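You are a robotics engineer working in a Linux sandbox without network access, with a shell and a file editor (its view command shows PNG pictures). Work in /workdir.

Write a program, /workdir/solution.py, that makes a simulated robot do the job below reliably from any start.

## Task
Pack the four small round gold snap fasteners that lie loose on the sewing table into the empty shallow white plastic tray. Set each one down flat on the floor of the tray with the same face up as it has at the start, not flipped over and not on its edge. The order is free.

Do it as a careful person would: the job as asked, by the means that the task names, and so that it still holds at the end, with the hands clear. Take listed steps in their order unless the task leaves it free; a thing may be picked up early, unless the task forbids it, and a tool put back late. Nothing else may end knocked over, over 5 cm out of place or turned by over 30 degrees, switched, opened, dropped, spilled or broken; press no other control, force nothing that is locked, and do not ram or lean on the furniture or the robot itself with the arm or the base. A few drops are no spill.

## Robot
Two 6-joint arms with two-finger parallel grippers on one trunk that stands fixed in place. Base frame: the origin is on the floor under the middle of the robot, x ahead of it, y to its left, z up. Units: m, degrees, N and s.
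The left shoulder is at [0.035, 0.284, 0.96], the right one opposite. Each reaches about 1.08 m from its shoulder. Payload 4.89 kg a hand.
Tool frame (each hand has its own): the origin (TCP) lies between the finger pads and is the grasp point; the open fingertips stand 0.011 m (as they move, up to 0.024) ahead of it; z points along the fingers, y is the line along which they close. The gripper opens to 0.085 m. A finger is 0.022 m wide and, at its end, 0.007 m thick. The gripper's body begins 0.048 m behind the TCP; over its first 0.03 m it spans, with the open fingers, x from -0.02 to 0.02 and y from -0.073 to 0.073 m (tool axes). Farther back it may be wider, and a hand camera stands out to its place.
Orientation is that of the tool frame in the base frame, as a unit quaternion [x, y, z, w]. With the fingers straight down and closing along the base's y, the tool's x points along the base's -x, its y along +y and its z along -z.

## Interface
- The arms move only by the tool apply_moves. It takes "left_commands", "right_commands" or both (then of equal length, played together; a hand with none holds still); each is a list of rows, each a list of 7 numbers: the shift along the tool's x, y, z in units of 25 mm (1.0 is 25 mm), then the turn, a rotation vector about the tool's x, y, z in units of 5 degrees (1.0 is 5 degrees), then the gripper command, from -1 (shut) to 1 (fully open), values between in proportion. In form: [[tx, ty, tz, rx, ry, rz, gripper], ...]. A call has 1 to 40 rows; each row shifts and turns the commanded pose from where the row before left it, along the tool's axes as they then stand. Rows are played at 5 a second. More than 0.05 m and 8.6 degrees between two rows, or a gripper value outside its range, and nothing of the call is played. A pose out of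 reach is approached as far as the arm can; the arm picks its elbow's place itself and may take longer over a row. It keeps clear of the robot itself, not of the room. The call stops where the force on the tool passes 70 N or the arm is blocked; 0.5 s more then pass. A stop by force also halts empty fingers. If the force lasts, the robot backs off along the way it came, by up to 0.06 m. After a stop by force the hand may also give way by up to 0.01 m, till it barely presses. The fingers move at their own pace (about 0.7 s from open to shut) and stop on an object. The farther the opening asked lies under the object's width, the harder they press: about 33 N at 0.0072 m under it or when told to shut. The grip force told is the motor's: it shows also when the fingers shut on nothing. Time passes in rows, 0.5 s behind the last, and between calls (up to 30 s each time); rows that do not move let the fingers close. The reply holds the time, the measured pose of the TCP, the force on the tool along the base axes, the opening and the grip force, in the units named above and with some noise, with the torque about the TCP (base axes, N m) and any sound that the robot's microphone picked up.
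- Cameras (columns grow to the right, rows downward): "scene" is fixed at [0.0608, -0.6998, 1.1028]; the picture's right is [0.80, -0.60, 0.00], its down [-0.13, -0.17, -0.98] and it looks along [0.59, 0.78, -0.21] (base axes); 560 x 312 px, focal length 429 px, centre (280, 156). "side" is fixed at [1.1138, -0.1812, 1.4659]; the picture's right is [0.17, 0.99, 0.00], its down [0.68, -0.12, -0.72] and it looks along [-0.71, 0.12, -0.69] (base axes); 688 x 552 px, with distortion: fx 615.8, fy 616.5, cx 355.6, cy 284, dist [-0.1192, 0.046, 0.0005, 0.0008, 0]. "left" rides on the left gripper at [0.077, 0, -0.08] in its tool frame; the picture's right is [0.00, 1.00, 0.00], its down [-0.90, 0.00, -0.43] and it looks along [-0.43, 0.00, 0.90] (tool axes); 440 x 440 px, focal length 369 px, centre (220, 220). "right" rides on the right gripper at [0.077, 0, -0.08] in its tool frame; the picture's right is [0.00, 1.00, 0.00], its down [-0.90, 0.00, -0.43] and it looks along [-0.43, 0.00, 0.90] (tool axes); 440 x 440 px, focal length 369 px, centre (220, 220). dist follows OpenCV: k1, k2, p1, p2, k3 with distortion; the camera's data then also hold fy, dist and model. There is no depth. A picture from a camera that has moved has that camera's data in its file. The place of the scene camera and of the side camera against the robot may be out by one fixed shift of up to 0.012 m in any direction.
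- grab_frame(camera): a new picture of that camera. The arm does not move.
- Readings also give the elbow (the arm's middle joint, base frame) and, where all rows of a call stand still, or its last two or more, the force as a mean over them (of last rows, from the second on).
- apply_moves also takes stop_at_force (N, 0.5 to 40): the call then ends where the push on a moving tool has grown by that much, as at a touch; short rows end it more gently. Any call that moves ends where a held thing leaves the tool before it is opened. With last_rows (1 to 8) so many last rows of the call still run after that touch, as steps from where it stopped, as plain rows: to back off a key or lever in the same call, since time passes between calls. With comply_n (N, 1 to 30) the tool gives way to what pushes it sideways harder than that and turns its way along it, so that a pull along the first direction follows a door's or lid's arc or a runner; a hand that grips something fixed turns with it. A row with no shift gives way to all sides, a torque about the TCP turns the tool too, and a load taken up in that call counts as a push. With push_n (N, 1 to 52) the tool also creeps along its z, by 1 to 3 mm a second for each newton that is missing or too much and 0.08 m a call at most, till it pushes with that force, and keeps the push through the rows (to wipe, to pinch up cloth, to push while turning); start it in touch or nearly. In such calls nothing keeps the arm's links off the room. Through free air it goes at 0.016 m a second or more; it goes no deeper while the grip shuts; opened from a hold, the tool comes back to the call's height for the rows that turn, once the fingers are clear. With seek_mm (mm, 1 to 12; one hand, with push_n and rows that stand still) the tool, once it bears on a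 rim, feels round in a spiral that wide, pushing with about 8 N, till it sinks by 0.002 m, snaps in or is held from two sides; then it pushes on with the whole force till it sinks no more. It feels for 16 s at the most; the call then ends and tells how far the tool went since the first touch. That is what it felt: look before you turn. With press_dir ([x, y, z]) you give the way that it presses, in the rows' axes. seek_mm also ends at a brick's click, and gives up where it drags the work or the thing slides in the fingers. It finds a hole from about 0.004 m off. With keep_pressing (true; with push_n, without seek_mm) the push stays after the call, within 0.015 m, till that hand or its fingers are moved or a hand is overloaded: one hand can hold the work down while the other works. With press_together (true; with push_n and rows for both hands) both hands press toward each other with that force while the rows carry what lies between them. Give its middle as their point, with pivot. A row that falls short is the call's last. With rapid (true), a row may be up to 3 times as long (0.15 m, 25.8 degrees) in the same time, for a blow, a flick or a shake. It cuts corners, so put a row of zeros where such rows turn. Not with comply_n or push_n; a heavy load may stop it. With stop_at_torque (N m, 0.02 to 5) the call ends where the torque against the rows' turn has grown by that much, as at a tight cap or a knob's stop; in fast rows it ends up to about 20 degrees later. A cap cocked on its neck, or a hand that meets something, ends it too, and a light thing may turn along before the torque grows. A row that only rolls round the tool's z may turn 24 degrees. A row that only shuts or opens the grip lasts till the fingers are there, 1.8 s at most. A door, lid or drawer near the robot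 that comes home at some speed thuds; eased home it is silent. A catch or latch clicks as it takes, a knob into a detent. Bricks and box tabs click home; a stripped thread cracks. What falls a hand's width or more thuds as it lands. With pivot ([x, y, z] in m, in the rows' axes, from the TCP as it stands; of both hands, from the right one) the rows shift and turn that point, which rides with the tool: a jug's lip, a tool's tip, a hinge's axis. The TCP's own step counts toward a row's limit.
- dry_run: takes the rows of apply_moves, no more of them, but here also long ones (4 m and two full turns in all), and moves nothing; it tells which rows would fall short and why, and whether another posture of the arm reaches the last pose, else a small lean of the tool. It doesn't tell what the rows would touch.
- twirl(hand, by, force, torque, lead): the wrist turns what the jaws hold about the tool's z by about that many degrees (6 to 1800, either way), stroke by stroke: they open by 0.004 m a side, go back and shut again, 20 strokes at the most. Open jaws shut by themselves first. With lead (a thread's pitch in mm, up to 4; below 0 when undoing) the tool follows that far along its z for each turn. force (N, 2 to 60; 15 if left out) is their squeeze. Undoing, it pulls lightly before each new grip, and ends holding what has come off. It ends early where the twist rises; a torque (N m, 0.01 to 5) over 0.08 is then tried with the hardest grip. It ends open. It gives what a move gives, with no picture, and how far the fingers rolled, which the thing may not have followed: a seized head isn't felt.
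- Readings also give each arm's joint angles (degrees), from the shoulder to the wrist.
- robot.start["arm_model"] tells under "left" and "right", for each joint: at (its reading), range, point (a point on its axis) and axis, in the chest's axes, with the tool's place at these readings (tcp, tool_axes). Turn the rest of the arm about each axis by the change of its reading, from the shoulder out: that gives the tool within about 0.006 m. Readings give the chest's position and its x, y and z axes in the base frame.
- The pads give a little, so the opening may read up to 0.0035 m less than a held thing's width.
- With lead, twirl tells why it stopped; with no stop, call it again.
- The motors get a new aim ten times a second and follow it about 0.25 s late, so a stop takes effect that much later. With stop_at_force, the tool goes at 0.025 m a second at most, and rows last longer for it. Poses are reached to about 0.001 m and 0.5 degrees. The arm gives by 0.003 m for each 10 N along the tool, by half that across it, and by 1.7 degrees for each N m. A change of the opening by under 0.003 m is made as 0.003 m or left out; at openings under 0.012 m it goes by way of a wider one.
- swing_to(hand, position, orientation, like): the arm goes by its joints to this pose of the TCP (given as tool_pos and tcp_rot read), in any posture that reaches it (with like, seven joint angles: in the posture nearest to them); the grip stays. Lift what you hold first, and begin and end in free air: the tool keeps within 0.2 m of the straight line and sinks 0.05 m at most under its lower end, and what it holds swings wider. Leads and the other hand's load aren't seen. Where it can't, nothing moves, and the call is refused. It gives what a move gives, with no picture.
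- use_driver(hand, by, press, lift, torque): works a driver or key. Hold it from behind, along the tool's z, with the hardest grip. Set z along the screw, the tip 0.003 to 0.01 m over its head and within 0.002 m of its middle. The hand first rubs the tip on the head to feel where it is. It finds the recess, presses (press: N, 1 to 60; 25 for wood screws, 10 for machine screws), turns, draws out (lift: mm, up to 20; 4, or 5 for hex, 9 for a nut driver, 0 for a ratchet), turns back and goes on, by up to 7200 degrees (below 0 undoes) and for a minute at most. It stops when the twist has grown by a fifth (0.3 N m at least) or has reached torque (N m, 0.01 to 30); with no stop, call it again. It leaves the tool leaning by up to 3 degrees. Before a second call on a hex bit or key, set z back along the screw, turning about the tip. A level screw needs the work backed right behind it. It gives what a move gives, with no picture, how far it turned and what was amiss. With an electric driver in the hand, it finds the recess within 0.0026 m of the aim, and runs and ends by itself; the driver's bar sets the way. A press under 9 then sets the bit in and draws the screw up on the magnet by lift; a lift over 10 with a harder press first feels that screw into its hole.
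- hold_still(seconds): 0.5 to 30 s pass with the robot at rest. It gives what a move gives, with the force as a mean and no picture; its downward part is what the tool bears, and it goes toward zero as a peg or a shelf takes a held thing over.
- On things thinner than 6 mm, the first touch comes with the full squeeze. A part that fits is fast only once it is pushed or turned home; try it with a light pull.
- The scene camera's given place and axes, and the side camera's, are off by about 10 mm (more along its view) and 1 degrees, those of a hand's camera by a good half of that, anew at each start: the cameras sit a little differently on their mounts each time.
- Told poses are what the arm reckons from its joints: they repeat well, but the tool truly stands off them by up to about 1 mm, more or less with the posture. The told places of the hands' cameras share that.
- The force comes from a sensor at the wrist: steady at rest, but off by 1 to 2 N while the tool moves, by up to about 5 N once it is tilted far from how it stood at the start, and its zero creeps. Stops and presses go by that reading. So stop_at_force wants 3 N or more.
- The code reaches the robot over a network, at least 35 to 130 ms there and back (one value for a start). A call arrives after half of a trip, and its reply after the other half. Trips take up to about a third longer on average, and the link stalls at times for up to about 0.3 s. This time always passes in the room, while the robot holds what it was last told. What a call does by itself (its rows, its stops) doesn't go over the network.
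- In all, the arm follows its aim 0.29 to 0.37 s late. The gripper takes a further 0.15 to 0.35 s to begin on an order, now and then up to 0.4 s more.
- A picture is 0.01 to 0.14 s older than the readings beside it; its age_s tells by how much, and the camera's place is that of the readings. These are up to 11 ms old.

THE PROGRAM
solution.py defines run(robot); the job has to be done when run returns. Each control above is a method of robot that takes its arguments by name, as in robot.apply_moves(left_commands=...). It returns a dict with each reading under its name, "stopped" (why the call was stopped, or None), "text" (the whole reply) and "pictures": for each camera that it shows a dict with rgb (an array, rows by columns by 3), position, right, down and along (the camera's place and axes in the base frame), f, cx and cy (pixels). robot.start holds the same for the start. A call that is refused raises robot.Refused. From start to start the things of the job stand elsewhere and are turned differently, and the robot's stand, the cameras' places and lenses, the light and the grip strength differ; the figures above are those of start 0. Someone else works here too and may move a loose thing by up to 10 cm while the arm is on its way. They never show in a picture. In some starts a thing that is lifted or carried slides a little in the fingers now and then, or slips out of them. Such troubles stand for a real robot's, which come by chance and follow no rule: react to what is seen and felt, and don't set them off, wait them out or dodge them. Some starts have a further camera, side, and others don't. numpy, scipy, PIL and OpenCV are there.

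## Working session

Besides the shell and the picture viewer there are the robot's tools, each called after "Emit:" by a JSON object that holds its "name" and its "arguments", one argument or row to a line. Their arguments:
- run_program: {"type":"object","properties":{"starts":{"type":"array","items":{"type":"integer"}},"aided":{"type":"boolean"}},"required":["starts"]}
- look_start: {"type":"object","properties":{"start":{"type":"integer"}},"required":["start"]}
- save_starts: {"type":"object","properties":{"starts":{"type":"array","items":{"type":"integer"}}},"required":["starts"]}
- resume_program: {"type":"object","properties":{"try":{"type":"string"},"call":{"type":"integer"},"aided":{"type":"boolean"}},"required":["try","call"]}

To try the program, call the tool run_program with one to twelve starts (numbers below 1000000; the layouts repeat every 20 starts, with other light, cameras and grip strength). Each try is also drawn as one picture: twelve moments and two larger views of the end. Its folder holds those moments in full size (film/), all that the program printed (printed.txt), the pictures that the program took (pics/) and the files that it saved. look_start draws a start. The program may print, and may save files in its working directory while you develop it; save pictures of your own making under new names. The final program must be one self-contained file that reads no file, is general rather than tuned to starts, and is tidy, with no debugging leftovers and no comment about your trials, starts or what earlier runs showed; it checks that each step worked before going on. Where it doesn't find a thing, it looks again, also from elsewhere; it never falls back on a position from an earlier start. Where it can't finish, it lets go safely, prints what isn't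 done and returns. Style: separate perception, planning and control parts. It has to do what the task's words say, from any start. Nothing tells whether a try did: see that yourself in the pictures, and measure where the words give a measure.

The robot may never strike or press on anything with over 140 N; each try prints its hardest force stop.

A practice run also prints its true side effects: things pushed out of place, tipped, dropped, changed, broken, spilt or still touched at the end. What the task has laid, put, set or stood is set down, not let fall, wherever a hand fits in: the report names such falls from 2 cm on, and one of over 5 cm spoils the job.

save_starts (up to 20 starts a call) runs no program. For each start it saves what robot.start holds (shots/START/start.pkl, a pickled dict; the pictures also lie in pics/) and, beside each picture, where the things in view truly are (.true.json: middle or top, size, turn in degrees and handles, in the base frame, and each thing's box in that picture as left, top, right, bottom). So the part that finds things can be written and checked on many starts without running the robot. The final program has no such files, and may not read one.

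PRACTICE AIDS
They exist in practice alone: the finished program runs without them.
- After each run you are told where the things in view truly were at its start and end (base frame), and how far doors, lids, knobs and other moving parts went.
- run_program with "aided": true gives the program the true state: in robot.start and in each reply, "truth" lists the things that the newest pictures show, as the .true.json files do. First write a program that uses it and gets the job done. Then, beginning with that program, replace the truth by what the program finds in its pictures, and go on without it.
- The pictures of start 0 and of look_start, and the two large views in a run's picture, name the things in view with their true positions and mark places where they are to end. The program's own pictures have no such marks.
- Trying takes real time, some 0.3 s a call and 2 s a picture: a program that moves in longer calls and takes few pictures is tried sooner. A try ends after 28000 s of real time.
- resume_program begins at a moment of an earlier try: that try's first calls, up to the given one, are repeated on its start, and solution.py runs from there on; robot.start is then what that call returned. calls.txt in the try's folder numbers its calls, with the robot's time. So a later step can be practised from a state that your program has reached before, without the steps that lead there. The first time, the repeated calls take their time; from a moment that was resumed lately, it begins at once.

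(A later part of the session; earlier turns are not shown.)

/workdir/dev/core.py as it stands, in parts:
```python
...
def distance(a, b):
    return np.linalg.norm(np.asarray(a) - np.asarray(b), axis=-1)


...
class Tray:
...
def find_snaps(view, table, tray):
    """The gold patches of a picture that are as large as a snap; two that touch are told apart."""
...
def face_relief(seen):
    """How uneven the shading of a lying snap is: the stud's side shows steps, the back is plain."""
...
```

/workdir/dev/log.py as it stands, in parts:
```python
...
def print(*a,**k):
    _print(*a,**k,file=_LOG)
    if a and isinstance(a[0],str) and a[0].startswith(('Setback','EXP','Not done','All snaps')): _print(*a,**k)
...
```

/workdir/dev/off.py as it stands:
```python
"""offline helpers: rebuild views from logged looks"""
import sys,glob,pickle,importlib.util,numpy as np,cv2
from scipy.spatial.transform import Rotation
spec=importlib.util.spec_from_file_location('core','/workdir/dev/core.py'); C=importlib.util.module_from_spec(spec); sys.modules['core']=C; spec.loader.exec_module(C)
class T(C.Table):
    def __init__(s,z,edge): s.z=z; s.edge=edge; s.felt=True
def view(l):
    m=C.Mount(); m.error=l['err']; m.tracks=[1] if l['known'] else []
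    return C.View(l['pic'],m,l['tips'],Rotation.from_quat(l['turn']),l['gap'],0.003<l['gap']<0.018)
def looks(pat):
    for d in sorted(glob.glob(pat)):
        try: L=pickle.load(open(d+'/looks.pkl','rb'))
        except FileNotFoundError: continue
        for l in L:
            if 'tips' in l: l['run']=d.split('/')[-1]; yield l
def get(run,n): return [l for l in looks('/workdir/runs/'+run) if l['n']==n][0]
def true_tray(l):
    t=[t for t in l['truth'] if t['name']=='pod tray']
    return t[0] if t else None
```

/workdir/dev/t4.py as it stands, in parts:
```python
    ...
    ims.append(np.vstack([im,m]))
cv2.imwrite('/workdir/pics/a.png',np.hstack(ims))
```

View /workdir/runs/009_start43/film.png

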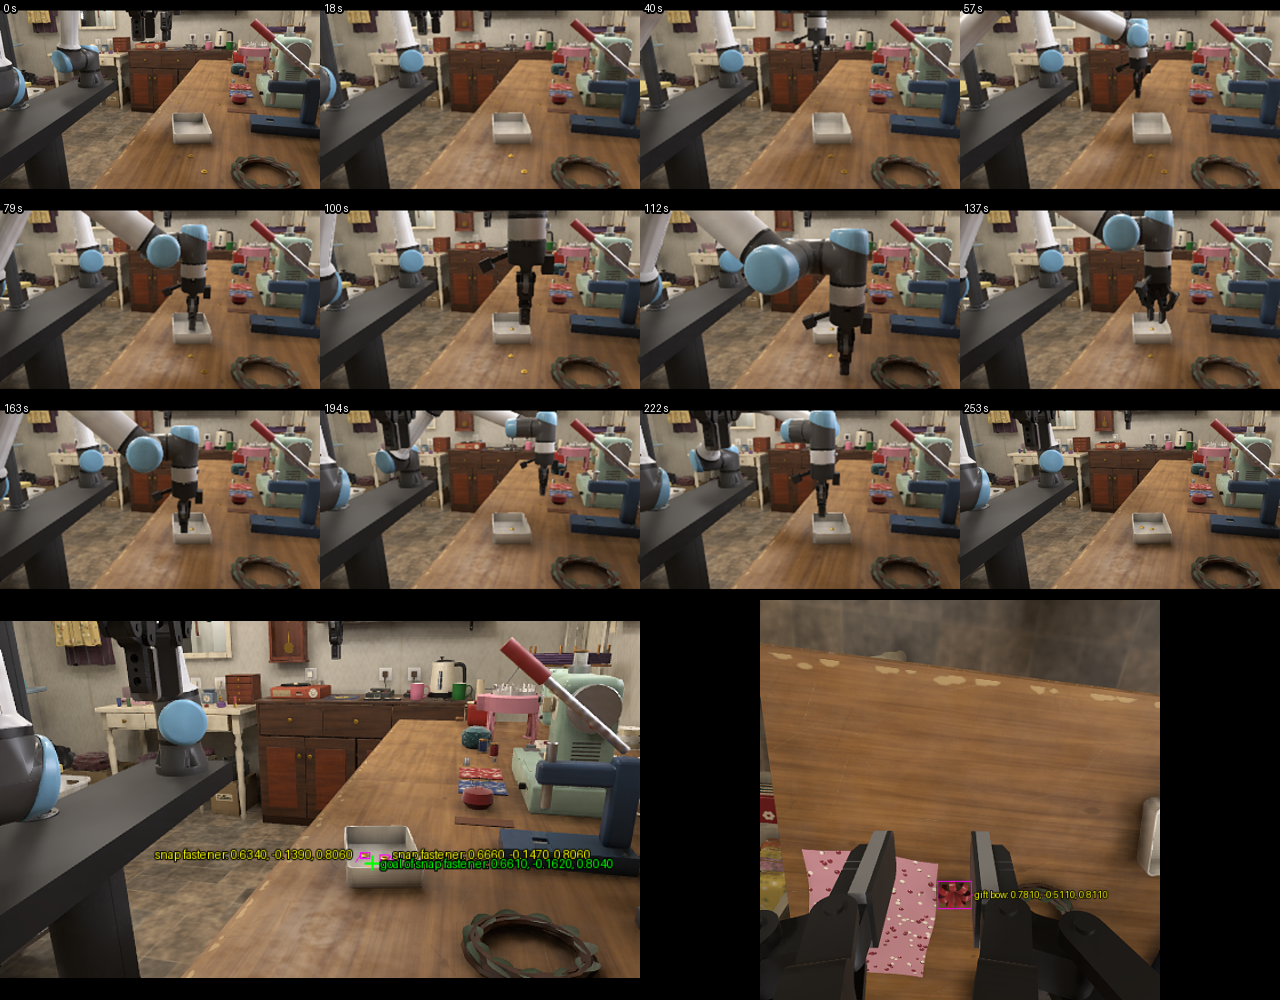

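```bash
cd /workdir/dev && cat > t5.py <<'EOF'
from off import *
rows=[]
for l in looks('/workdir/runs/0*'):
    if l.get('edge') is None or not l['known'] or l['tips'][2]>0.86 or 0.003<l['gap']<0.018: continue
    if 'sight' not in l['stack']: continue
    v=view(l); tt=true_tray(l)
    if not tt: continue
    table=T(0.7993,l['edge']); tray=C.Tray(np.array(tt['centre'][:2]),tt['yaw'])
    found=C.find_snaps(v,table,tray)
    if not found: continue
    s=min(found,key=lambda s:C.distance(s.pixel,[220,230]))
    t=min([t for t in l['truth'] if t['name'][0]=='s'],key=lambda t:C.distance(t['centre'][:2],s.xy))
    if t['tilt']==90: continue
    crop=cv2.getRectSubPix(l['pic']['rgb'],(48,48),tuple(map(float,s.pixel)))
    rows.append((t['tilt'],C.face_relief(s),l['run'],l['n'],crop))
pickle.dump(rows,open('/tmp/relief.pkl','wb'))
up=sorted([r for r in rows if r[0]==0],key=lambda r:r[1]); dn=sorted([r for r in rows if r[0]==180],key=lambda r:-r[1])
print(len(up),len(dn))
def tile(r):
    im=cv2.resize(r[4][...,::-1],(160,160),interpolation=cv2.INTER_CUBIC); cv2.putText(im,'%.3f %s'%(r[1],r[2][9:]),(2,12),0,0.45,(255,0,0),1); return im
cv2.imwrite('/workdir/pics/a.png',np.vstack([np.hstack([tile(r) for r in g]) for g in (up[:8],up[8:16],dn[:8],dn[8:32:3])]))
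EOF
python3 t5.py
```

```text
263 28Traceback (most recent call last):
  File "/workdir/dev/t5.py", line 21, in <module>
    cv2.imwrite('/workdir/pics/a.png',np.vstack([np.hstack([tile(r) for r in g]) for g in (up[:8],up[8:16],dn[:8],dn[8:32:3])]))
                                      ~~~~~~~~~^^^^^^^^^^^^^^^^^^^^^^^^^^^^^^^^^^^^^^^^^^^^^^^^^^^^^^^^^^^^^^^^^^^^^^^^^^^^^^^^
    return _nx.concatenate(arrs, 0, dtype=dtype, casting=casting)
           ~~~~~~~~~~~~~~~^^^^^^^^^^^^^^^^^^^^^^^^^^^^^^^^^^^^^^^
ValueError: all the input array dimensions except for the concatenation axis must match exactly, but along dimension 1, the array at index 0 has size 1280 and the array at index 3 has size 1120
```

View /workdir/pics/a.png

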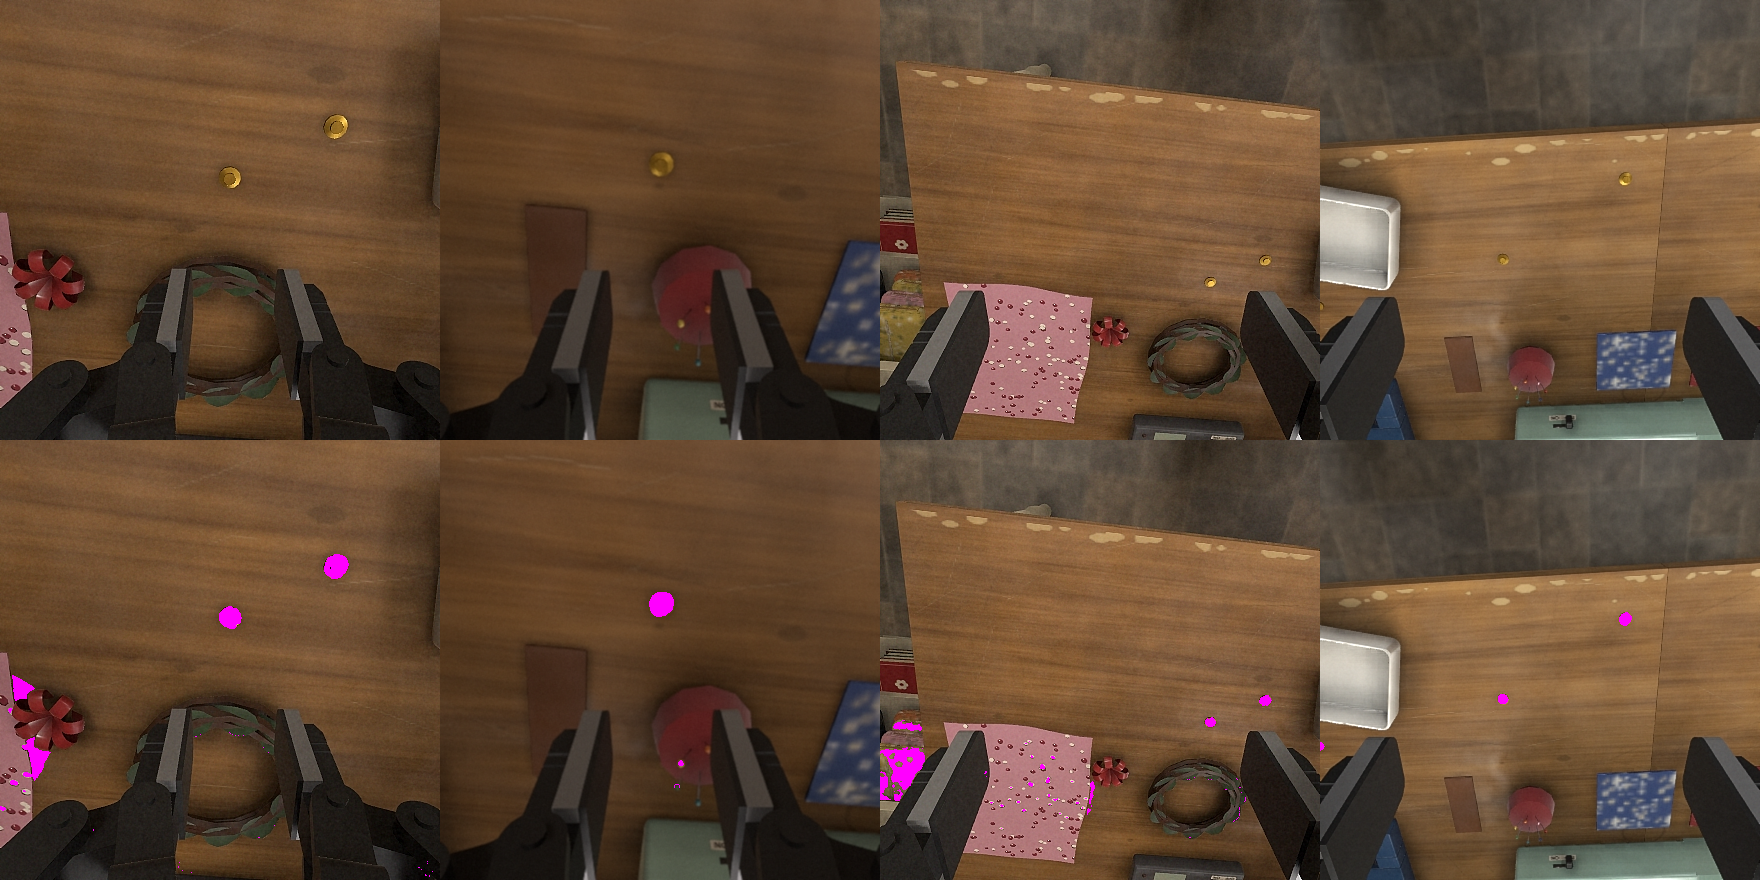

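```bash
cd /workdir/dev && cat > t6.py <<'EOF'
import pickle,cv2,numpy as np
rows=pickle.load(open('/tmp/relief.pkl','rb'))
up=sorted([r for r in rows if r[0]==0],key=lambda r:r[1]); dn=sorted([r for r in rows if r[0]==180],key=lambda r:-r[1])
def tile(r):
    im=cv2.resize(r[4][...,::-1],(160,160),interpolation=cv2.INTER_CUBIC); cv2.putText(im,'%.3f %s'%(r[1],r[2][9:]),(2,12),0,0.45,(255,0,0),1); return im
cv2.imwrite('/workdir/pics/a.png',np.vstack([np.hstack([tile(r) for r in g]) for g in (up[:8],up[8:16],dn[:8],dn[8:24:2])]))
EOF
python3 t6.py
```

```text
(no output)
```

View /workdir/pics/a.png

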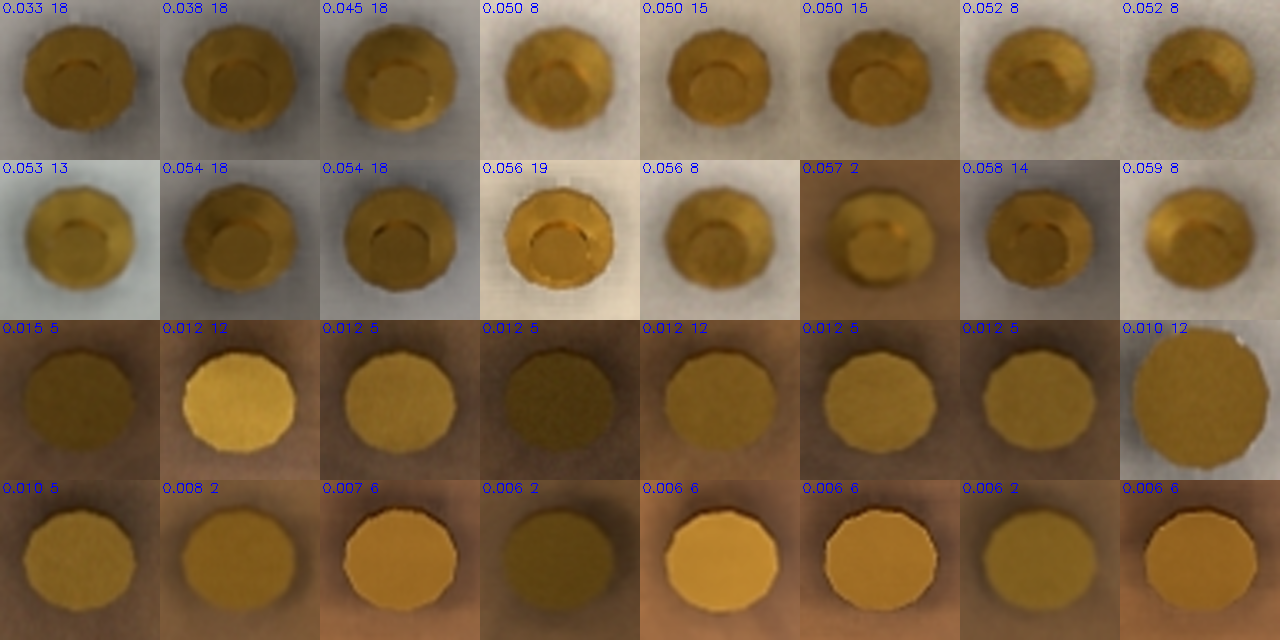

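```bash
cd /workdir; wc -l dev/core.py; sed -n 1,420p dev/core.py
```

```text
1143 dev/core.py
"""Pack four gold snap fasteners into a white tray, each flat and with its first face up.

Perception finds the table, the tray and the snaps in the hand cameras' pictures.
Planning picks the arm, the grasp and the place. Control moves the arms.
The job at the end joins the three and checks every step. Units: m, degrees, N.
"""
from dataclasses import dataclass, replace
from itertools import combinations
from typing import Optional

import cv2
import numpy as np
from scipy.optimize import least_squares
from scipy.spatial.transform import Rotation

# The things of the job.
SNAP_COUNT = 4
SNAP_RADIUS = 0.0075
SNAP_HEIGHT = 0.005
SNAP_PROFILE = ((0.0075, 0.0), (0.0075, 0.0012), (0.004, 0.0033), (0.004, 0.005))  # radius, height
RIM_HEIGHT = 0.001                       # height of a lying snap's outline
STUD_UP, STUD_DOWN, ON_EDGE = "stud up", "stud down", "on its edge"
TRAY_HALF = np.array([0.085, 0.055])     # half length and half width at the rim
TRAY_HEIGHT = 0.035
TRAY_FLOOR = 0.004
WALL_SHADOW = 0.026                      # this near to the rim a wall may hide part of a snap
TRAY_WALL = 0.006                        # the wall with its slope, seen from above
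SAFE_DEPTH = 0.275                       # farther from the table's front edge stand tall machines ...
MACHINE_HEIGHT = 0.25                    # ... whose levers jut out from this height up
FULL_DEPTH = 0.375                       # as far as a low hand gets by leaning back

# The robot.
SIDES = {"left": 1.0, "right": -1.0}
FULL_GAP = 0.085
TIP = 0.024                              # nearly shut fingertips stand this far ahead of the TCP
CAMERA_OFFSET = 0.06                     # a snap this far behind the fingertips is seen from almost straight above
FINGER_HALF_WIDTH = 0.011
FINGER_END = 0.008                       # a finger's thickness at its end ...
FINGER_ROOT = 0.022                      # ... and as far up as the tray is high
REACH = 0.875                            # from the arm's first axis, fingers pointing down
SURVEY_PLACES = np.array([[0.50, 0.08, 1.10], [0.47, 0.30, 1.10], [0.50, 0.52, 1.10]])  # left hand
PARK_PLACE = SURVEY_PLACES[-1]

# Openings, and heights of the fingertips over the table.
PICK_GAP = 0.030
RELEASE_GAP = 0.024
CARRY_HEIGHT = TRAY_HEIGHT + 0.011
CLOSE_HEIGHT = 0.048
TRAY_VIEW_HEIGHT = 0.11
TRAVEL_HEIGHT = 0.13
OVERVIEW_HEIGHT = 0.17
TOUCH_FORCE = 4.0

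# How far the hand may lean at the table with its camera rising, and with its camera sinking.
LEAN_UP, LEAN_DOWN = 58.0, -36.0


def turn2(yaw):
    """The 2 x 2 matrix of a turn in the table's plane."""
    c, s = np.cos(np.radians(yaw)), np.sin(np.radians(yaw))
    return np.array([[c, -s], [s, c]])


def heading(yaw):
    """The unit vector of the table's plane at this angle."""
    return turn2(yaw)[:, 0]


def at_height(xy, z):
    """Points of the plane, set at the height z."""
    xy = np.asarray(xy, float)
    return np.concatenate([xy, np.broadcast_to(z, xy.shape[:-1])[..., None]], axis=-1)


def distance(a, b):
    return np.linalg.norm(np.asarray(a) - np.asarray(b), axis=-1)


def box_distance(local, half):
    """How far points lie outside a centred rectangle (below zero: inside)."""
    over = np.abs(local) - half
    return np.linalg.norm(np.maximum(over, 0), axis=-1) + np.minimum(over.max(axis=-1), 0)


def square_grid(half, step):
    """Offsets (rows x columns x 2) that cover a square round the origin."""
    ticks = np.arange(-round(half / step), round(half / step) + 1) * step
    return np.stack(np.meshgrid(ticks, ticks, indexing="ij"), axis=-1)


def circle(count):
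    angles = np.linspace(0, 2 * np.pi, count, endpoint=False)
    return np.column_stack([np.cos(angles), np.sin(angles)])


# ======================================================================================
# Perception: cameras
# ======================================================================================

class View:
    """One picture of a hand camera, with the geometry that ties it to the base frame."""

    def __init__(self, picture, mount, tips, turn, gap, holding):
        self.mount, self.tips, self.holding = mount, tips, holding
        self.told_place = np.array(picture["position"], float)
        self.told_axes = np.array([picture[key] for key in ("right", "down", "along")], float)
        self.focal = float(picture["f"])
        self.centre = np.array([picture["cx"], picture["cy"]], float) - 0.5
        self.finger_corners = tips + turn.apply([[FINGER_HALF_WIDTH, 0, 0],
                                                 [-FINGER_HALF_WIDTH, -gap / 2, 0],
                                                 [-FINGER_HALF_WIDTH, gap / 2, 0]])
        self.rgb = cv2.GaussianBlur(np.asarray(picture["rgb"], np.float32), (0, 0), 0.7)
        self.size = np.array(self.rgb.shape[1::-1])
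        red, self.green, self.blue = cv2.split(np.log(self.rgb + 8))
        self.warm = red - self.blue                 # high on wood; low on white and grey
        yellow = 2 * self.green - red - self.blue
        self.yellow = yellow - np.median(yellow)    # high on gold; near zero on wood, white and grey
        ground = cv2.medianBlur(np.clip(self.yellow * 100 + 100, 95, 120).astype(np.uint8), 101) / 100 - 1
        self.gold = (self.yellow > ground + 0.28) & (red > self.green) & (red < self.green + 0.9)
        self.wood_warm = np.percentile(self.warm, 80)
        self.wood = ((self.warm > self.wood_warm - 0.28) & (np.abs(self.yellow) < 0.17)).astype(np.float32)

    def pose(self, error=None):
        """The camera's place and axes, set right by the error of its mount."""
        error = self.mount.error if error is None else error
        axes = Rotation.from_rotvec(error[3:]).as_matrix() @ self.told_axes
        return self.told_place + error[:3] @ self.told_axes, axes

    def project(self, points, error=None):
        place, axes = self.pose(error)
        local = (points - place) @ axes.T
        return self.centre + self.focal * local[..., :2] / np.maximum(local[..., 2:], 1e-3)

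    def on_plane(self, pixels, z):
        """Where the rays through these pixels meet the level plane at the height z."""
        place, axes = self.pose()
        rays = at_height((np.asarray(pixels, float) - self.centre) / self.focal, 1.0) @ axes
        return place[:2] + rays[..., :2] * (z - place[2]) / np.minimum(rays[..., 2:], -1e-3)

    def frames(self, pixels):
        return np.all((pixels >= 0) & (pixels <= self.size - 1), axis=-1)

    def shows(self, pixels):
        """Whether these pixels lie in the picture and clear of the fingers."""
        margin = 6 if self.mount.known else 22
        top, left, right = self.project(self.finger_corners)
        between = (pixels[..., 0] > left[0] + margin) & (pixels[..., 0] < right[0] - margin)
        return self.frames(pixels) & ((pixels[..., 1] < top[1] - margin) | (between & (not self.holding)))

    def sample(self, channel, points):
        """A channel's values at a two-dimensional array of points."""
        pixels = self.project(points).astype(np.float32)
        return cv2.remap(channel, pixels, None, cv2.INTER_LINEAR, borderMode=cv2.BORDER_REPLICATE)


class Mount:
    """How far a hand camera sits off its told pose, learnt from a snap seen from several sides."""

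    SPREAD = np.array([0.009] * 3 + [np.radians(0.5)] * 3)
    PIXEL_NOISE = 0.6

    def __init__(self):
        self.error = np.zeros(6)
        self.tracks = []

    @property
    def known(self):
        return bool(self.tracks)

    def learn(self, track):
        """Add the sightings of one resting snap; False if they don't agree with each other."""
        error, misfit = self._solve(self.tracks + [track])
        if misfit > 2.5 or np.abs(error / self.SPREAD).max() > 4:
            return False
        self.error = error
        self.tracks.append(track)
        return True

    def refit(self):
        if self.known:
            self.error, _ = self._solve(self.tracks)

    def _solve(self, tracks):
        def residuals(x):
            misses = [(seen.view.project(at_height(xy, seen.z), x[:6]) - seen.pixel) / self.PIXEL_NOISE
                      for xy, track in zip(x[6:].reshape(-1, 2), tracks) for seen in track]
            return np.concatenate([x[:6] / self.SPREAD] + misses)

        fit = least_squares(residuals, np.concatenate([self.error] + [t[-1].xy for t in tracks]), x_scale=0.005)
        return fit.x[:6], np.abs(fit.fun[6:]).max() * self.PIXEL_NOISE


# ======================================================================================
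# Perception: the table
# ======================================================================================

class Table:
    """The table top: its height, its front edge and where it is bare."""

    STEP = 0.004
    GRID = square_grid(0.72, STEP)[105:255] + [0.64, 0.0]

    def __init__(self, views):
        top = min(view.told_place[2] for view in views) - 0.15
        rough = max(np.arange(top - 0.35, top, 0.005), key=lambda z: self._agreement(views, z))
        self.z = float(max(rough + np.linspace(-0.004, 0.004, 5), key=lambda z: self._agreement(views, z)))
        self.felt = False
        bare = np.any([self._wood(view, self.z) for view in views], axis=0).astype(np.uint8)
        bare = cv2.morphologyEx(bare, cv2.MORPH_CLOSE, np.ones((3, 3)))
        bare = cv2.morphologyEx(bare, cv2.MORPH_OPEN, np.ones((7, 7)))
        self.edge = self._front_edge(bare)
        bare = cv2.morphologyEx(bare, cv2.MORPH_CLOSE, np.ones((7, 7)))
        self.room = cv2.distanceTransform(np.pad(bare, 1), cv2.DIST_L2, 5)[1:-1, 1:-1] * self.STEP

    def depth(self, xy):
        """How far points lie behind the front edge."""
        return xy[..., 0] - np.polyval(self.edge, xy[..., 1])

    def _wood(self, view, z):
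        points = at_height(self.GRID, z)
        return (view.sample(view.wood, points) > 0.5) & view.shows(view.project(points))

    def _agreement(self, views, z):
        """How well each camera's pictures of the wood grain cover each other at this level."""
        maps = []
        for view in views:
            light = view.sample(view.green, at_height(self.GRID, z))
            grain = np.clip(light - cv2.GaussianBlur(light, (0, 0), 3), -0.06, 0.06)
            maps.append((view.mount, grain, self._wood(view, z)))
        return sum(np.corrcoef(a[ok_a & ok_b], b[ok_a & ok_b])[0, 1]
                   for (mount_a, a, ok_a), (mount_b, b, ok_b) in combinations(maps, 2)
                   if mount_a is mount_b and (ok_a & ok_b).sum() > 400)

    def _front_edge(self, bare):
        columns = np.flatnonzero(bare.sum(axis=0) > 25)
        x, y = self.GRID[bare[:, columns].argmax(axis=0), columns].T
        return least_squares(lambda line: np.polyval(line, y) - x, [0.0, np.median(x)],
                             loss="cauchy", f_scale=0.01).x


# ======================================================================================
# Perception: the tray
# ======================================================================================

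@dataclass
class Tray:
    xy: np.ndarray
    yaw: float
    seen: float = 0.0           # share of its outline that was in view
    support: float = 0.0        # share of that which lay on an edge
    weakest: float = 0.0        # the same for the side that fitted worst

    def local(self, xy):
        return (np.asarray(xy) - self.xy) @ turn2(self.yaw)

    def world(self, local):
        return self.xy + np.asarray(local) @ turn2(self.yaw).T

    def outside(self, xy):
        return box_distance(self.local(xy), TRAY_HALF)

    def holds(self, xy):
        return bool(self.outside(xy) < 0)

    def shift_to(self, other):
        """How far the tray's ends lie from those of another measurement of it."""
        twist = abs((other.yaw - self.yaw + 90) % 180 - 90)
        return distance(self.xy, other.xy) + TRAY_HALF[0] * np.radians(twist)

    @property
    def merit(self):
        return self.seen * self.support ** 2


def tray_outline(view, tray, table_z):
    """Points on the tray's outline as this camera sees it, their outward directions and sides.

    On a side whose outer wall faces the camera the outline is the wall's foot, else its rim.
    """
    camera = tray.local(view.pose()[0][:2])
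    points, normals, sides = [], [], []
    for side, (axis, sign) in enumerate(((0, -1), (0, 1), (1, -1), (1, 1))):
        along = np.arange(0.013 - TRAY_HALF[1 - axis], TRAY_HALF[1 - axis] - 0.012, 0.004)
        foot = sign * camera[axis] > TRAY_HALF[axis] + 0.02
        local = np.zeros((len(along), 2))
        local[:, 1 - axis] = along
        local[:, axis] = sign * (TRAY_HALF[axis] - 0.003 * foot)
        points.append(at_height(tray.world(local), table_z + (0.002 if foot else TRAY_HEIGHT - 0.001)))
        normals.append(np.tile(sign * turn2(tray.yaw)[:, axis], (len(along), 1)))
        sides.append(np.full(len(along), side))
    return np.concatenate(points), np.concatenate(normals), np.concatenate(sides)


def fit_tray(view, tray, table_z):
    """Pull a guess of the tray onto the white-to-wood edges near it."""
    not_white = view.warm - 0.2 * view.blue
    tolerance = 0.004 if view.mount.known else 0.007
    for span in (0.022, 0.014, 0.009, 0.008, 0.008):
        points, normals, sides = tray_outline(view, tray, table_z)
        shifts = np.arange(-span - 0.002, span + 0.0021, 0.001)
        lines = points[:, None] + at_height(normals, 0.0)[:, None] * shifts[None, :, None]
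        profile, free = view.sample(not_white, lines), view.shows(view.project(lines))
        rise = (profile[:, 4:] - profile[:, :-4]) * free[:, 4:] * free[:, :-4]
        shown = free[:, len(shifts) // 2 - 4] & free[:, len(shifts) // 2 + 4]
        edge = shown & (rise.max(axis=1) > 0.15)
        if edge.sum() < 8:
            return Tray(tray.xy, tray.yaw)
        miss = shifts[2:-2][rise.argmax(axis=1)]
        arms = points[:, :2] - tray.xy
        design = np.column_stack([normals, arms[:, 0] * normals[:, 1] - arms[:, 1] * normals[:, 0]])
        move = least_squares(lambda x: np.append((design @ x - miss)[edge], x * [0.1, 0.1, 0.01]),
                             np.zeros(3), loss="soft_l1", f_scale=0.001, x_scale=[1, 1, 15]).x
        fits = edge & (np.abs(design @ move - miss) < tolerance)
        by_side = [fits[shown & (sides == side)].mean() for side in range(4) if shown[sides == side].sum() > 6]
        tray = Tray(tray.xy + move[:2], tray.yaw + np.degrees(move[2]),
                    shown.mean(), fits.sum() / shown.sum(), min(by_side, default=0.0))
    return tray


def find_tray(view, table_z):
    """The best fit of the tray to the white of a picture, or None."""
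    step = 0.005
    white = ((view.warm < view.wood_warm - 0.33) & (view.warm > -0.2) & (np.abs(view.yellow + 0.05) < 0.3)
             & (view.blue > np.median(view.blue[view.warm >= view.wood_warm]) + 0.4))
    grid = view.on_plane(view.centre, table_z) + square_grid(0.4, step)
    points = at_height(grid, table_z + 0.7 * TRAY_HEIGHT)
    votes = (2 * view.sample(white.astype(np.float32), points) - 1) * view.shows(view.project(points))
    guesses = []
    for yaw in np.arange(-90.0, 90.0, 10.0):
        outside = Tray(np.zeros(2), yaw).outside(square_grid(0.125, step))
        template = np.where(outside < 0, 1.0, -1.0 * (outside < 0.02))
        score = cv2.filter2D(votes, -1, template, borderType=cv2.BORDER_CONSTANT)
        score += cv2.filter2D(np.minimum(votes, 0), -1, 1.0 * (template < 0), borderType=cv2.BORDER_CONSTANT)
        best = np.unravel_index(score.argmax(), score.shape)
        guesses.append((score[best] / (outside < 0).sum(), Tray(grid[best], yaw)))
    guesses.sort(key=lambda guess: -guess[0])
    fits = [fit_tray(view, tray, table_z) for share, tray in guesses[:4] if share > 0.15]
    return max((fit for fit in fits if fit.support > 0.55), key=lambda fit: fit.merit, default=None)


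# ======================================================================================
# Perception: the snaps
# ======================================================================================

@dataclass(eq=False)
class Sighting:
    """A snap in one picture."""
    view: View
    pixel: np.ndarray
    table: Table
    height: float       # of its outline over the table
    cover: float        # its area, as a share of a lying snap's
    matte: np.ndarray   # the share of each pixel that it covers

    @property
    def z(self):
        return self.table.z + self.height

    @property
    def xy(self):
        return self.view.on_plane(self.pixel, self.z)

    @property
    def whole(self):
        return self.cover > 0.7


def hull_mask(points, shape):
    return cv2.fillConvexPoly(np.zeros(shape, np.float32), cv2.convexHull(points), 1.0)


def gold_matte(view, outline):
    """The share of each pixel that a gold patch covers, whatever it lies on, with its glints filled up."""
    core = hull_mask(outline, view.gold.shape)
    near = cv2.dilate(core, np.ones((5, 5)))
    ground = np.median(view.rgb[cv2.dilate(near, np.ones((7, 7))) > near], axis=0)
    gold = np.median(view.rgb[core > 0], axis=0)
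    tint = view.rgb @ (gold - ground * (gold @ ground) / (ground @ ground))
    matte = near * np.clip(tint / np.maximum(cv2.dilate(tint * core, np.ones((5, 5))), 1.0), 0, 1)
    solid = cv2.findNonZero((matte > 0.5).astype(np.uint8))
    return matte if solid is None else np.maximum(matte, cv2.erode(hull_mask(solid, core.shape), np.ones((3, 3))))


def may_be_snap(view, pixel, table, tray):
    """Whether a gold patch here lies on the wood or by the tray, and isn't the one in the fingers."""
    xy = view.on_plane(pixel, table.z)
    if view.holding and distance(pixel, view.project(view.tips)) < 0.115 * view.focal:
        return False
    if not -0.02 < table.depth(xy) < FULL_DEPTH or distance(xy, view.told_place[:2]) > 0.55:
        return False
    ring = at_height(xy + 0.016 * circle(24), table.z)[None]
    on_wood = (view.sample(view.warm, ring) > view.wood_warm - 0.45) & (abs(view.sample(view.yellow, ring)) < 0.3)
    on_wood = on_wood[view.shows(view.project(ring)) & (table.depth(ring) > min(0.01, table.depth(xy)))]
    return on_wood.sum() >= max(4, 0.7 * on_wood.size) or (tray is not None and tray.outside(xy) < 0.04)


def find_snaps(view, table, tray):
    """The gold patches of a picture that are as large as a snap; two that touch are told apart."""
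    step = 0.0005
    disc = (np.linalg.norm(square_grid(SNAP_RADIUS, step), axis=-1) <= SNAP_RADIUS).astype(np.float32)
    found = []
    for outline in cv2.findContours(view.gold.astype(np.uint8), cv2.RETR_EXTERNAL, cv2.CHAIN_APPROX_NONE)[0]:
        middle = outline[:, 0].mean(axis=0)
        if cv2.contourArea(outline) < 8 or not may_be_snap(view, middle, table, tray):
            continue
        xy = view.on_plane(middle, table.z)
        height = RIM_HEIGHT + TRAY_FLOOR * (tray is not None and tray.holds(xy))
        matte = gold_matte(view, outline)
        points = at_height(xy + square_grid(0.03, step), table.z + height)
        patch = view.sample(matte, points) * view.frames(view.project(points))
        count = max(1, round(patch.sum() / disc.sum() - 0.15))
        for _ in range(count if count <= 2 else 0):
            best = np.unravel_index(cv2.filter2D(patch, -1, disc).argmax(), patch.shape)
            own = distance(points, points[best]) < SNAP_RADIUS * (1.6 if count == 1 else 1.1)
            cover = patch[own].sum() / disc.sum()
            if cover > 0.2:
                pixel = view.project(np.average(points[own], axis=0, weights=patch[own]))
                region = hull_mask(np.round(view.project(points[own])).astype(np.int32), matte.shape)
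                found.append(Sighting(view, pixel, table, height, float(cover), matte * region))
            patch[own] = 0
```

```bash
cd /workdir; sed -n 420,800p dev/core.py
```

```text
            patch[own] = 0
    return found


@dataclass
class Attitude:
    """How a snap lies."""
    face: str
    xy: np.ndarray
    stud_yaw: float     # for a snap on its edge: the way its stud points
    misfit: float       # share of its outline that this doesn't explain
    relief: float


def snap_silhouette(view, middle, axis, corner, size):
    """The share of each pixel of a square window that a snap in this pose covers."""
    zoom = 4
    across = np.linalg.svd(axis[None])[2][1:]
    rings = [view.project(middle + (height - SNAP_HEIGHT / 2) * axis + radius * circle(20) @ across)
             for radius, height in SNAP_PROFILE]
    points = np.round((np.concatenate(rings) - corner + 0.5) * zoom - 0.5).astype(np.int32)
    image = hull_mask(points, (size * zoom, size * zoom))
    return cv2.GaussianBlur(cv2.resize(image, (size, size), interpolation=cv2.INTER_AREA), (0, 0), 0.8)


def centroid(image):
    moments = cv2.moments(image)
    return np.array([moments["m10"], moments["m01"]]) / max(moments["m00"], 1e-9)


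def match_outline(seen, axis, lift):
    """Lay a snap with this axis, its middle lift over the surface, on a sighting: its place and the misfit."""
    view, size = seen.view, 56
    z = seen.z - RIM_HEIGHT + lift
    corner = seen.pixel - (size - 1) / 2
    actual = cv2.getRectSubPix(seen.matte, (size, size), tuple(map(float, seen.pixel)))
    pixel = seen.pixel
    model = snap_silhouette(view, at_height(view.on_plane(pixel, z), z), axis, corner, size)
    pixel = pixel + (size - 1) / 2 - centroid(model)
    model = snap_silhouette(view, at_height(view.on_plane(pixel, z), z), axis, corner, size)
    return view.on_plane(pixel, z), np.abs(model - actual).sum() / actual.sum()


def face_relief(seen):
    """How uneven the shading of a lying snap is: the stud's side shows steps, the back is plain."""
    offsets = square_grid(0.0055, 0.0004)
    inside = np.linalg.norm(offsets, axis=-1) <= 0.0055
    light = seen.view.sample(seen.view.green, at_height(seen.xy + offsets, seen.z))[inside]
    u, v = offsets[inside].T / 0.0055
    smooth = np.column_stack([np.ones_like(u), u, v, u * u, u * v, v * v])
    return float(np.std(light - smooth @ np.linalg.lstsq(smooth, light, rcond=None)[0]))


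def find_attitude(sightings):
    """The attitude that explains close sightings of one snap best."""
    relief = float(np.mean([face_relief(seen) for seen in sightings]))

    def trial(face, axis, lift, stud_yaw=0.0):
        places, misfits = zip(*(match_outline(seen, np.array(axis, float), lift) for seen in sightings))
        return Attitude(face, np.mean(places, axis=0), stud_yaw, float(np.mean(misfits)), relief)

    if relief > 0.025:
        lying = trial(STUD_UP, [0, 0, 1], SNAP_HEIGHT / 2)
    else:
        lying = trial(STUD_DOWN, [0, 0, -1], SNAP_HEIGHT / 2)
    standing = [trial(ON_EDGE, [*heading(yaw), 0], SNAP_RADIUS, yaw) for yaw in np.arange(-180, 180, 6.0)]
    return min([lying] + standing, key=lambda attitude: attitude.misfit)


# ======================================================================================
# Perception: what is known of the scene
# ======================================================================================

@dataclass(eq=False)
class Snap:
    """One of the snaps, followed from picture to picture."""
    seen: Sighting
    located: bool = True            # False while it is held or missing
    first_face: Optional[str] = None
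    fallen: bool = False            # slipped out since it was last set down
    packed: bool = False            # seen from close by to lie right in the tray
    setbacks: int = 0

    @property
    def xy(self):
        return self.seen.xy


class Scene:
    def __init__(self, views):
        self.table = Table(views)
        self.tray = None
        self.snaps = []
        self.note_survey(views)

    @property
    def located(self):
        return [snap for snap in self.snaps if snap.located]

    @property
    def packed(self):
        return [snap for snap in self.located if snap.packed and self.tray.holds(snap.xy)]

    def others(self, snap):
        return [other.xy for other in self.located if other is not snap]

    def surface(self, xy):
        return self.table.z + TRAY_FLOOR * self.tray.holds(xy)

    def note_survey(self, views):
        trays = [tray for tray in (find_tray(view, self.table.z) for view in views) if tray]
        if trays:
            self.note_tray(max(trays, key=lambda tray: tray.merit))
        for view in views:
            self.note(view)

    def note_tray(self, tray):
        """Take a new measurement of the tray. False if it has moved with snaps in it: they are now missing."""
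        old, self.tray = self.tray, tray
        carried = [snap for snap in self.located if old and old.holds(snap.xy) and old.shift_to(tray) > 0.012]
        for snap in carried:
            snap.located = snap.packed = False
        return not carried

    def expect(self, snap, view, xy):
        """Have a snap that isn't located be looked for at this place first."""
        snap.seen = replace(snap.seen, view=view, pixel=view.project(at_height(xy, snap.seen.z)))

    def note(self, view, held=None):
        """Update the snaps from a picture: those seen again, those gone and those new."""
        found = find_snaps(view, self.table, self.tray)
        unseen = self.located
        for gap, snap, seen in sorted(((distance(snap.xy, seen.xy), snap, seen)
                                       for snap in unseen for seen in found), key=lambda pair: pair[0]):
            exact = view.mount.known and snap.seen.view.mount.known and self.table.felt
            if snap in unseen and seen in found and gap < (0.014 if exact else 0.03):
                unseen.remove(snap)
                found.remove(seen)
                if seen.whole or not snap.seen.whole or self.in_plain_view(view, seen.xy):
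                    snap.packed = snap.packed and seen.whole and (gap < 0.006 or not exact)
                    snap.seen = seen
        for snap in unseen:
            if self.in_plain_view(view, snap.xy):
                snap.located = snap.packed = False
        for seen in found:
            missing = [snap for snap in self.snaps if not snap.located and snap is not held]
            if missing:
                snap = min(missing, key=lambda snap: (not snap.fallen, distance(snap.xy, seen.xy)))
                snap.seen, snap.located = seen, True
            else:
                self.snaps.append(Snap(seen))

    def in_plain_view(self, view, xy):
        """Whether neither the frame, the fingers nor the tray's walls hide anything round this place."""
        pixels = view.project(at_height(xy + 0.011 * circle(8), self.table.z))
        if self.tray is None or not view.shows(pixels).all():
            return bool(view.shows(pixels).all())
        levels = self.table.z + np.linspace(TRAY_FLOOR, TRAY_HEIGHT, 3)
        inside = np.array([self.tray.outside(view.on_plane(pixels, z)) < 0 for z in levels])
        return bool(np.all(inside == self.tray.holds(xy)))


# ======================================================================================
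# Planning
# ======================================================================================

@dataclass
class Spot:
    """Where the fingertips come down, with the hand's turn (0: closing along the base's y) and lean."""
    xy: np.ndarray
    yaw: float
    lean: float = 0.0
    room: float = np.inf


YAWS = np.arange(-90.0, 90.1, 7.5)


def room_for_fingers(xy, yaw, gap, tray, others):
    """For each place, the least clearance of the opened fingers from the tray's walls and other snaps."""
    xy, axes = np.atleast_2d(xy), turn2(yaw)
    root = gap / 2 + FINGER_ROOT
    ring = np.array([(a * FINGER_HALF_WIDTH, b * root) for a in (-1, 1) for b in np.linspace(-1, 1, 9)])
    outside = tray.outside(xy[:, None] + ring @ axes.T)
    room = np.where(tray.outside(xy) < 0, -outside.max(axis=1) - TRAY_WALL, outside.min(axis=1))
    for other in others:
        apart = box_distance((other - xy) @ axes, [FINGER_HALF_WIDTH, gap / 2 + FINGER_END])
        room = np.minimum(room, apart - SNAP_RADIUS)
    return room


def plan_grasp(xy, yaws, tray, others, failed_yaws=()):
    """Of the grasps at these turns, the one with room for the fingers that is best centred and least turned."""
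    best, best_merit = None, -np.inf
    for yaw in yaws:
        tried = sum(abs(yaw - failed) < 25 for failed in failed_yaws)
        for shift in (0.0, -0.003, 0.003, -0.006, 0.006):
            place = xy + shift * heading(yaw)
            room = room_for_fingers(place, yaw, PICK_GAP, tray, others)[0]
            merit = min(room, 0.012) - 0.002 * abs(yaw) / 90 - 0.7 * abs(shift) - 0.004 * tried
            if merit > best_merit:
                best, best_merit = Spot(place, yaw, room=room), merit
    return best


def plan_place(tray, others, base):
    """A free spot on the tray's floor within an arm's reach, in two rows of two where that fits."""
    local = square_grid(0.054, 0.003).reshape(-1, 2)
    local = local[np.abs(local[:, 1]) < 0.028]
    places = tray.world(local)
    off_pattern = distance(np.abs(local), [0.027, 0.018])
    reach = distance(places, base)
    best, best_merit = None, -np.inf
    for yaw in YAWS:
        room = room_for_fingers(places, yaw, RELEASE_GAP, tray, others)
        merit = np.minimum(room, 0.012) - 0.1 * off_pattern - 0.001 * abs(yaw) / 90 + 0.002 * reach
        merit[(reach > REACH) | (room < 0.006)] = -np.inf
        index = merit.argmax()
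        if merit[index] > best_merit:
            best, best_merit = Spot(places[index], yaw, room=room[index]), merit[index]
    return best


def free_places(scene, others, from_tray):
    """Places of bare table, well inside its free front part and away from the tray and other snaps."""
    table = scene.table
    places = table.GRID[(table.room > 0.06) & (table.depth(table.GRID) < SAFE_DEPTH - 0.07)]
    places = places[scene.tray.outside(places) > from_tray]
    for other in others:
        places = places[distance(places, other) > 0.06]
    return places


def plan_relay(scene, others, bases):
    """A free spot where one arm can leave a snap for the other."""
    places = free_places(scene, others, 0.04)
    reach = np.max([distance(places, base) for base in bases], axis=0)
    return Spot(places[reach.argmin()], 0.0) if reach.size and reach.min() < REACH else None


def plan_turning_place(xy, scene, others, base):
    """The place nearest to xy where an arm has room to lean its hand to the left and right."""
    places = free_places(scene, others, 0.17)
    places = places[(distance(places, base) < REACH - 0.12) & (np.abs(places[:, 1] - base[1]) < 0.36)]
    return places[distance(places, xy).argmin()] if len(places) else None


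def roomy_yaw(xy, base, lean):
    """The quarter turn at which this lean takes the wrist sideways toward the arm's own plane."""
    toward_plane = 0.7 * base[1] - xy[1]
    return 90.0 if toward_plane * lean > 0 else -90.0


def lean_back(xy, table):
    """The lean that keeps the wrist short of the machines while the fingertips are low at xy."""
    return -np.degrees(np.arctan2(max(0.0, table.depth(xy) - SAFE_DEPTH), MACHINE_HEIGHT))


def plan_viewpoint(xy, height, table, base):
    """The place nearest to xy that is within the arm's reach and, if it is high, short of the machines."""
    deepest = FULL_DEPTH if height < TRAY_VIEW_HEIGHT else SAFE_DEPTH
    xy = xy - [max(0.0, table.depth(xy) - deepest), 0.0]
    reach = REACH - 0.15 * max(0.0, height - CLOSE_HEIGHT)
    return at_height(base + (xy - base) * min(1.0, reach / distance(xy, base)), table.z + height)


def plan_search(scene):
    """Places to look at and the hand's turns there: behind each wall of the tray, then along the table."""
    views = []
    for local in np.array([[1, 0], [-1, 0], [0, 1], [0, -1]]):
        outward = turn2(scene.tray.yaw) @ local
        views.append((scene.tray.world(local * (TRAY_HALF + 0.01)),
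                      min(YAWS, key=lambda yaw: heading(yaw) @ outward)))
    for depth, yaw in ((0.06, 30.0), (0.24, -30.0)):
        for y in np.sign(yaw) * np.linspace(-0.55, 0.55, 7):
            views.append((np.array([np.polyval(scene.table.edge, y) + depth, y]), yaw))
    return views


# ======================================================================================
# Control
# ======================================================================================

def hand_turn(yaw, lean=0.0, tilt=0.0):
    """Fingers down, leant about their closing line, turned about the vertical, tilted about the base's y."""
    return (Rotation.from_euler("y", tilt, degrees=True) * Rotation.from_euler("ZY", [yaw, lean], degrees=True)
            * Rotation.from_quat([0, 1, 0, 0]))


class Arm:
    """One arm with its gripper and camera. Places are those of the middle of the fingertips."""

    def __init__(self, robot, side):
        self.robot, self.side = robot, side
        self.reading = robot.start
        self.mount = Mount()
        self.mirror = np.array([1.0, SIDES[side], 1.0])
        first_axis = robot.start["arm_model"][side]["point"][0]
        self.base = (np.array(robot.start["chest position"]) + first_axis)[:2]
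        self.aim, self.aim_turn, self.aim_gap = self.tips, self.turn, self.gap

    @property
    def turn(self):
        return Rotation.from_quat(self.reading[self.side + "_tcp_rot"])

    @property
    def tips(self):
        return np.array(self.reading[self.side + "_tool_pos"]) + self.turn.apply([0, 0, TIP])

    @property
    def overhang(self):
        """How far the lowest corner of the fingertips lies under their middle."""
        return FINGER_HALF_WIDTH * abs(self.aim_turn.apply([1, 0, 0])[2])

    @property
    def gap(self):
        return float(self.reading[self.side + "_finger_gap"])

    @property
    def holding(self):
        return self.aim_gap == 0 and self.gap > 0.0025

    def view(self, reply):
        return View(reply["pictures"][self.side], self.mount, self.tips, self.turn, self.gap, self.holding)

    def look(self):
        return self.view(self.robot.grab_frame(camera=self.side))

    def move(self, place, turn=None, gap=None, step=0.045):
        """Go along a straight line, starting and ending gently. True if the hand got there."""
        turn = self.aim_turn if turn is None else turn
        angle = np.degrees((self.aim_turn.inv() * turn).magnitude())
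        if gap in (None, self.aim_gap) and distance(place, self.aim) < 0.0004 and angle < 0.5:
            return True
        self.aim_gap = self.aim_gap if gap is None else gap
        count = int(np.ceil(np.pi / 2 * max(distance(place, self.aim) / step, angle / 8, 0.1)))
        shares = (1 - np.cos(np.linspace(0, np.pi, count + 1)[1:])) / 2
        return self._follow(np.array(place, float), turn, np.append(shares, 1.0))

    def rise(self, z, step=0.03):
        """Go straight up to z, unless the hand is that high already."""
        return self.aim[2] >= z - 0.003 or self.move(at_height(self.aim[:2], z), step=step)

    def touch_down(self, z, doubt):
        """Go straight down to a surface expected within doubt of z, briskly and then slowly.

        Returns the height of the fingertips' lowest corner at the touch, or None without one.
        """
        for goal, step in ((z + doubt, 0.005), (z - doubt, 0.0015)):
            count = int(np.ceil((self.aim[2] - self.overhang - goal) / step))
            if count > 0:
                self._follow(at_height(self.aim[:2], goal + self.overhang), self.aim_turn,
                             np.linspace(0, 1, count + 1)[1:], stop_at_force=TOUCH_FORCE)
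                if self.reading["stopped"]:
                    return self.tips[2] - self.overhang
        return None

    def grip(self, gap):
        """Set the opening and wait for the fingers."""
        self.aim_gap = gap
        self._follow(self.aim, self.aim_turn, np.ones(6))

    def _follow(self, place, turn, shares, **options):
        """Play the poses that lie at these shares of the way from the present aim to the new one."""
        swing = (self.aim_turn.inv() * turn).as_rotvec()
        shares = np.append(0.0, shares)
        turns = self.aim_turn * Rotation.from_rotvec(shares[:, None] * swing)
        tcps = self.aim + shares[:, None] * (place - self.aim) - turns.apply([0, 0, TIP])
        rows = np.column_stack([turns[:-1].inv().apply(np.diff(tcps, axis=0)) / 0.025,
                                np.degrees(np.diff(shares)[:, None] * swing) / 5,
                                np.full(len(shares) - 1, np.clip(2 * self.aim_gap / FULL_GAP - 1, -1, 1))])
        for first in range(0, len(rows), 40):
            commands = {self.side + "_commands": rows[first:first + 40].tolist()}
            self.reading = self.robot.apply_moves(**commands, **options)
            if self.reading["stopped"]:
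                break
        arrived = not self.reading["stopped"] and distance(self.tips, place) < 0.004
        self.aim = place if arrived else self.tips
        self.aim_turn = turn if np.degrees((self.turn.inv() * turn).magnitude()) < 1.5 else self.turn
        return arrived
```

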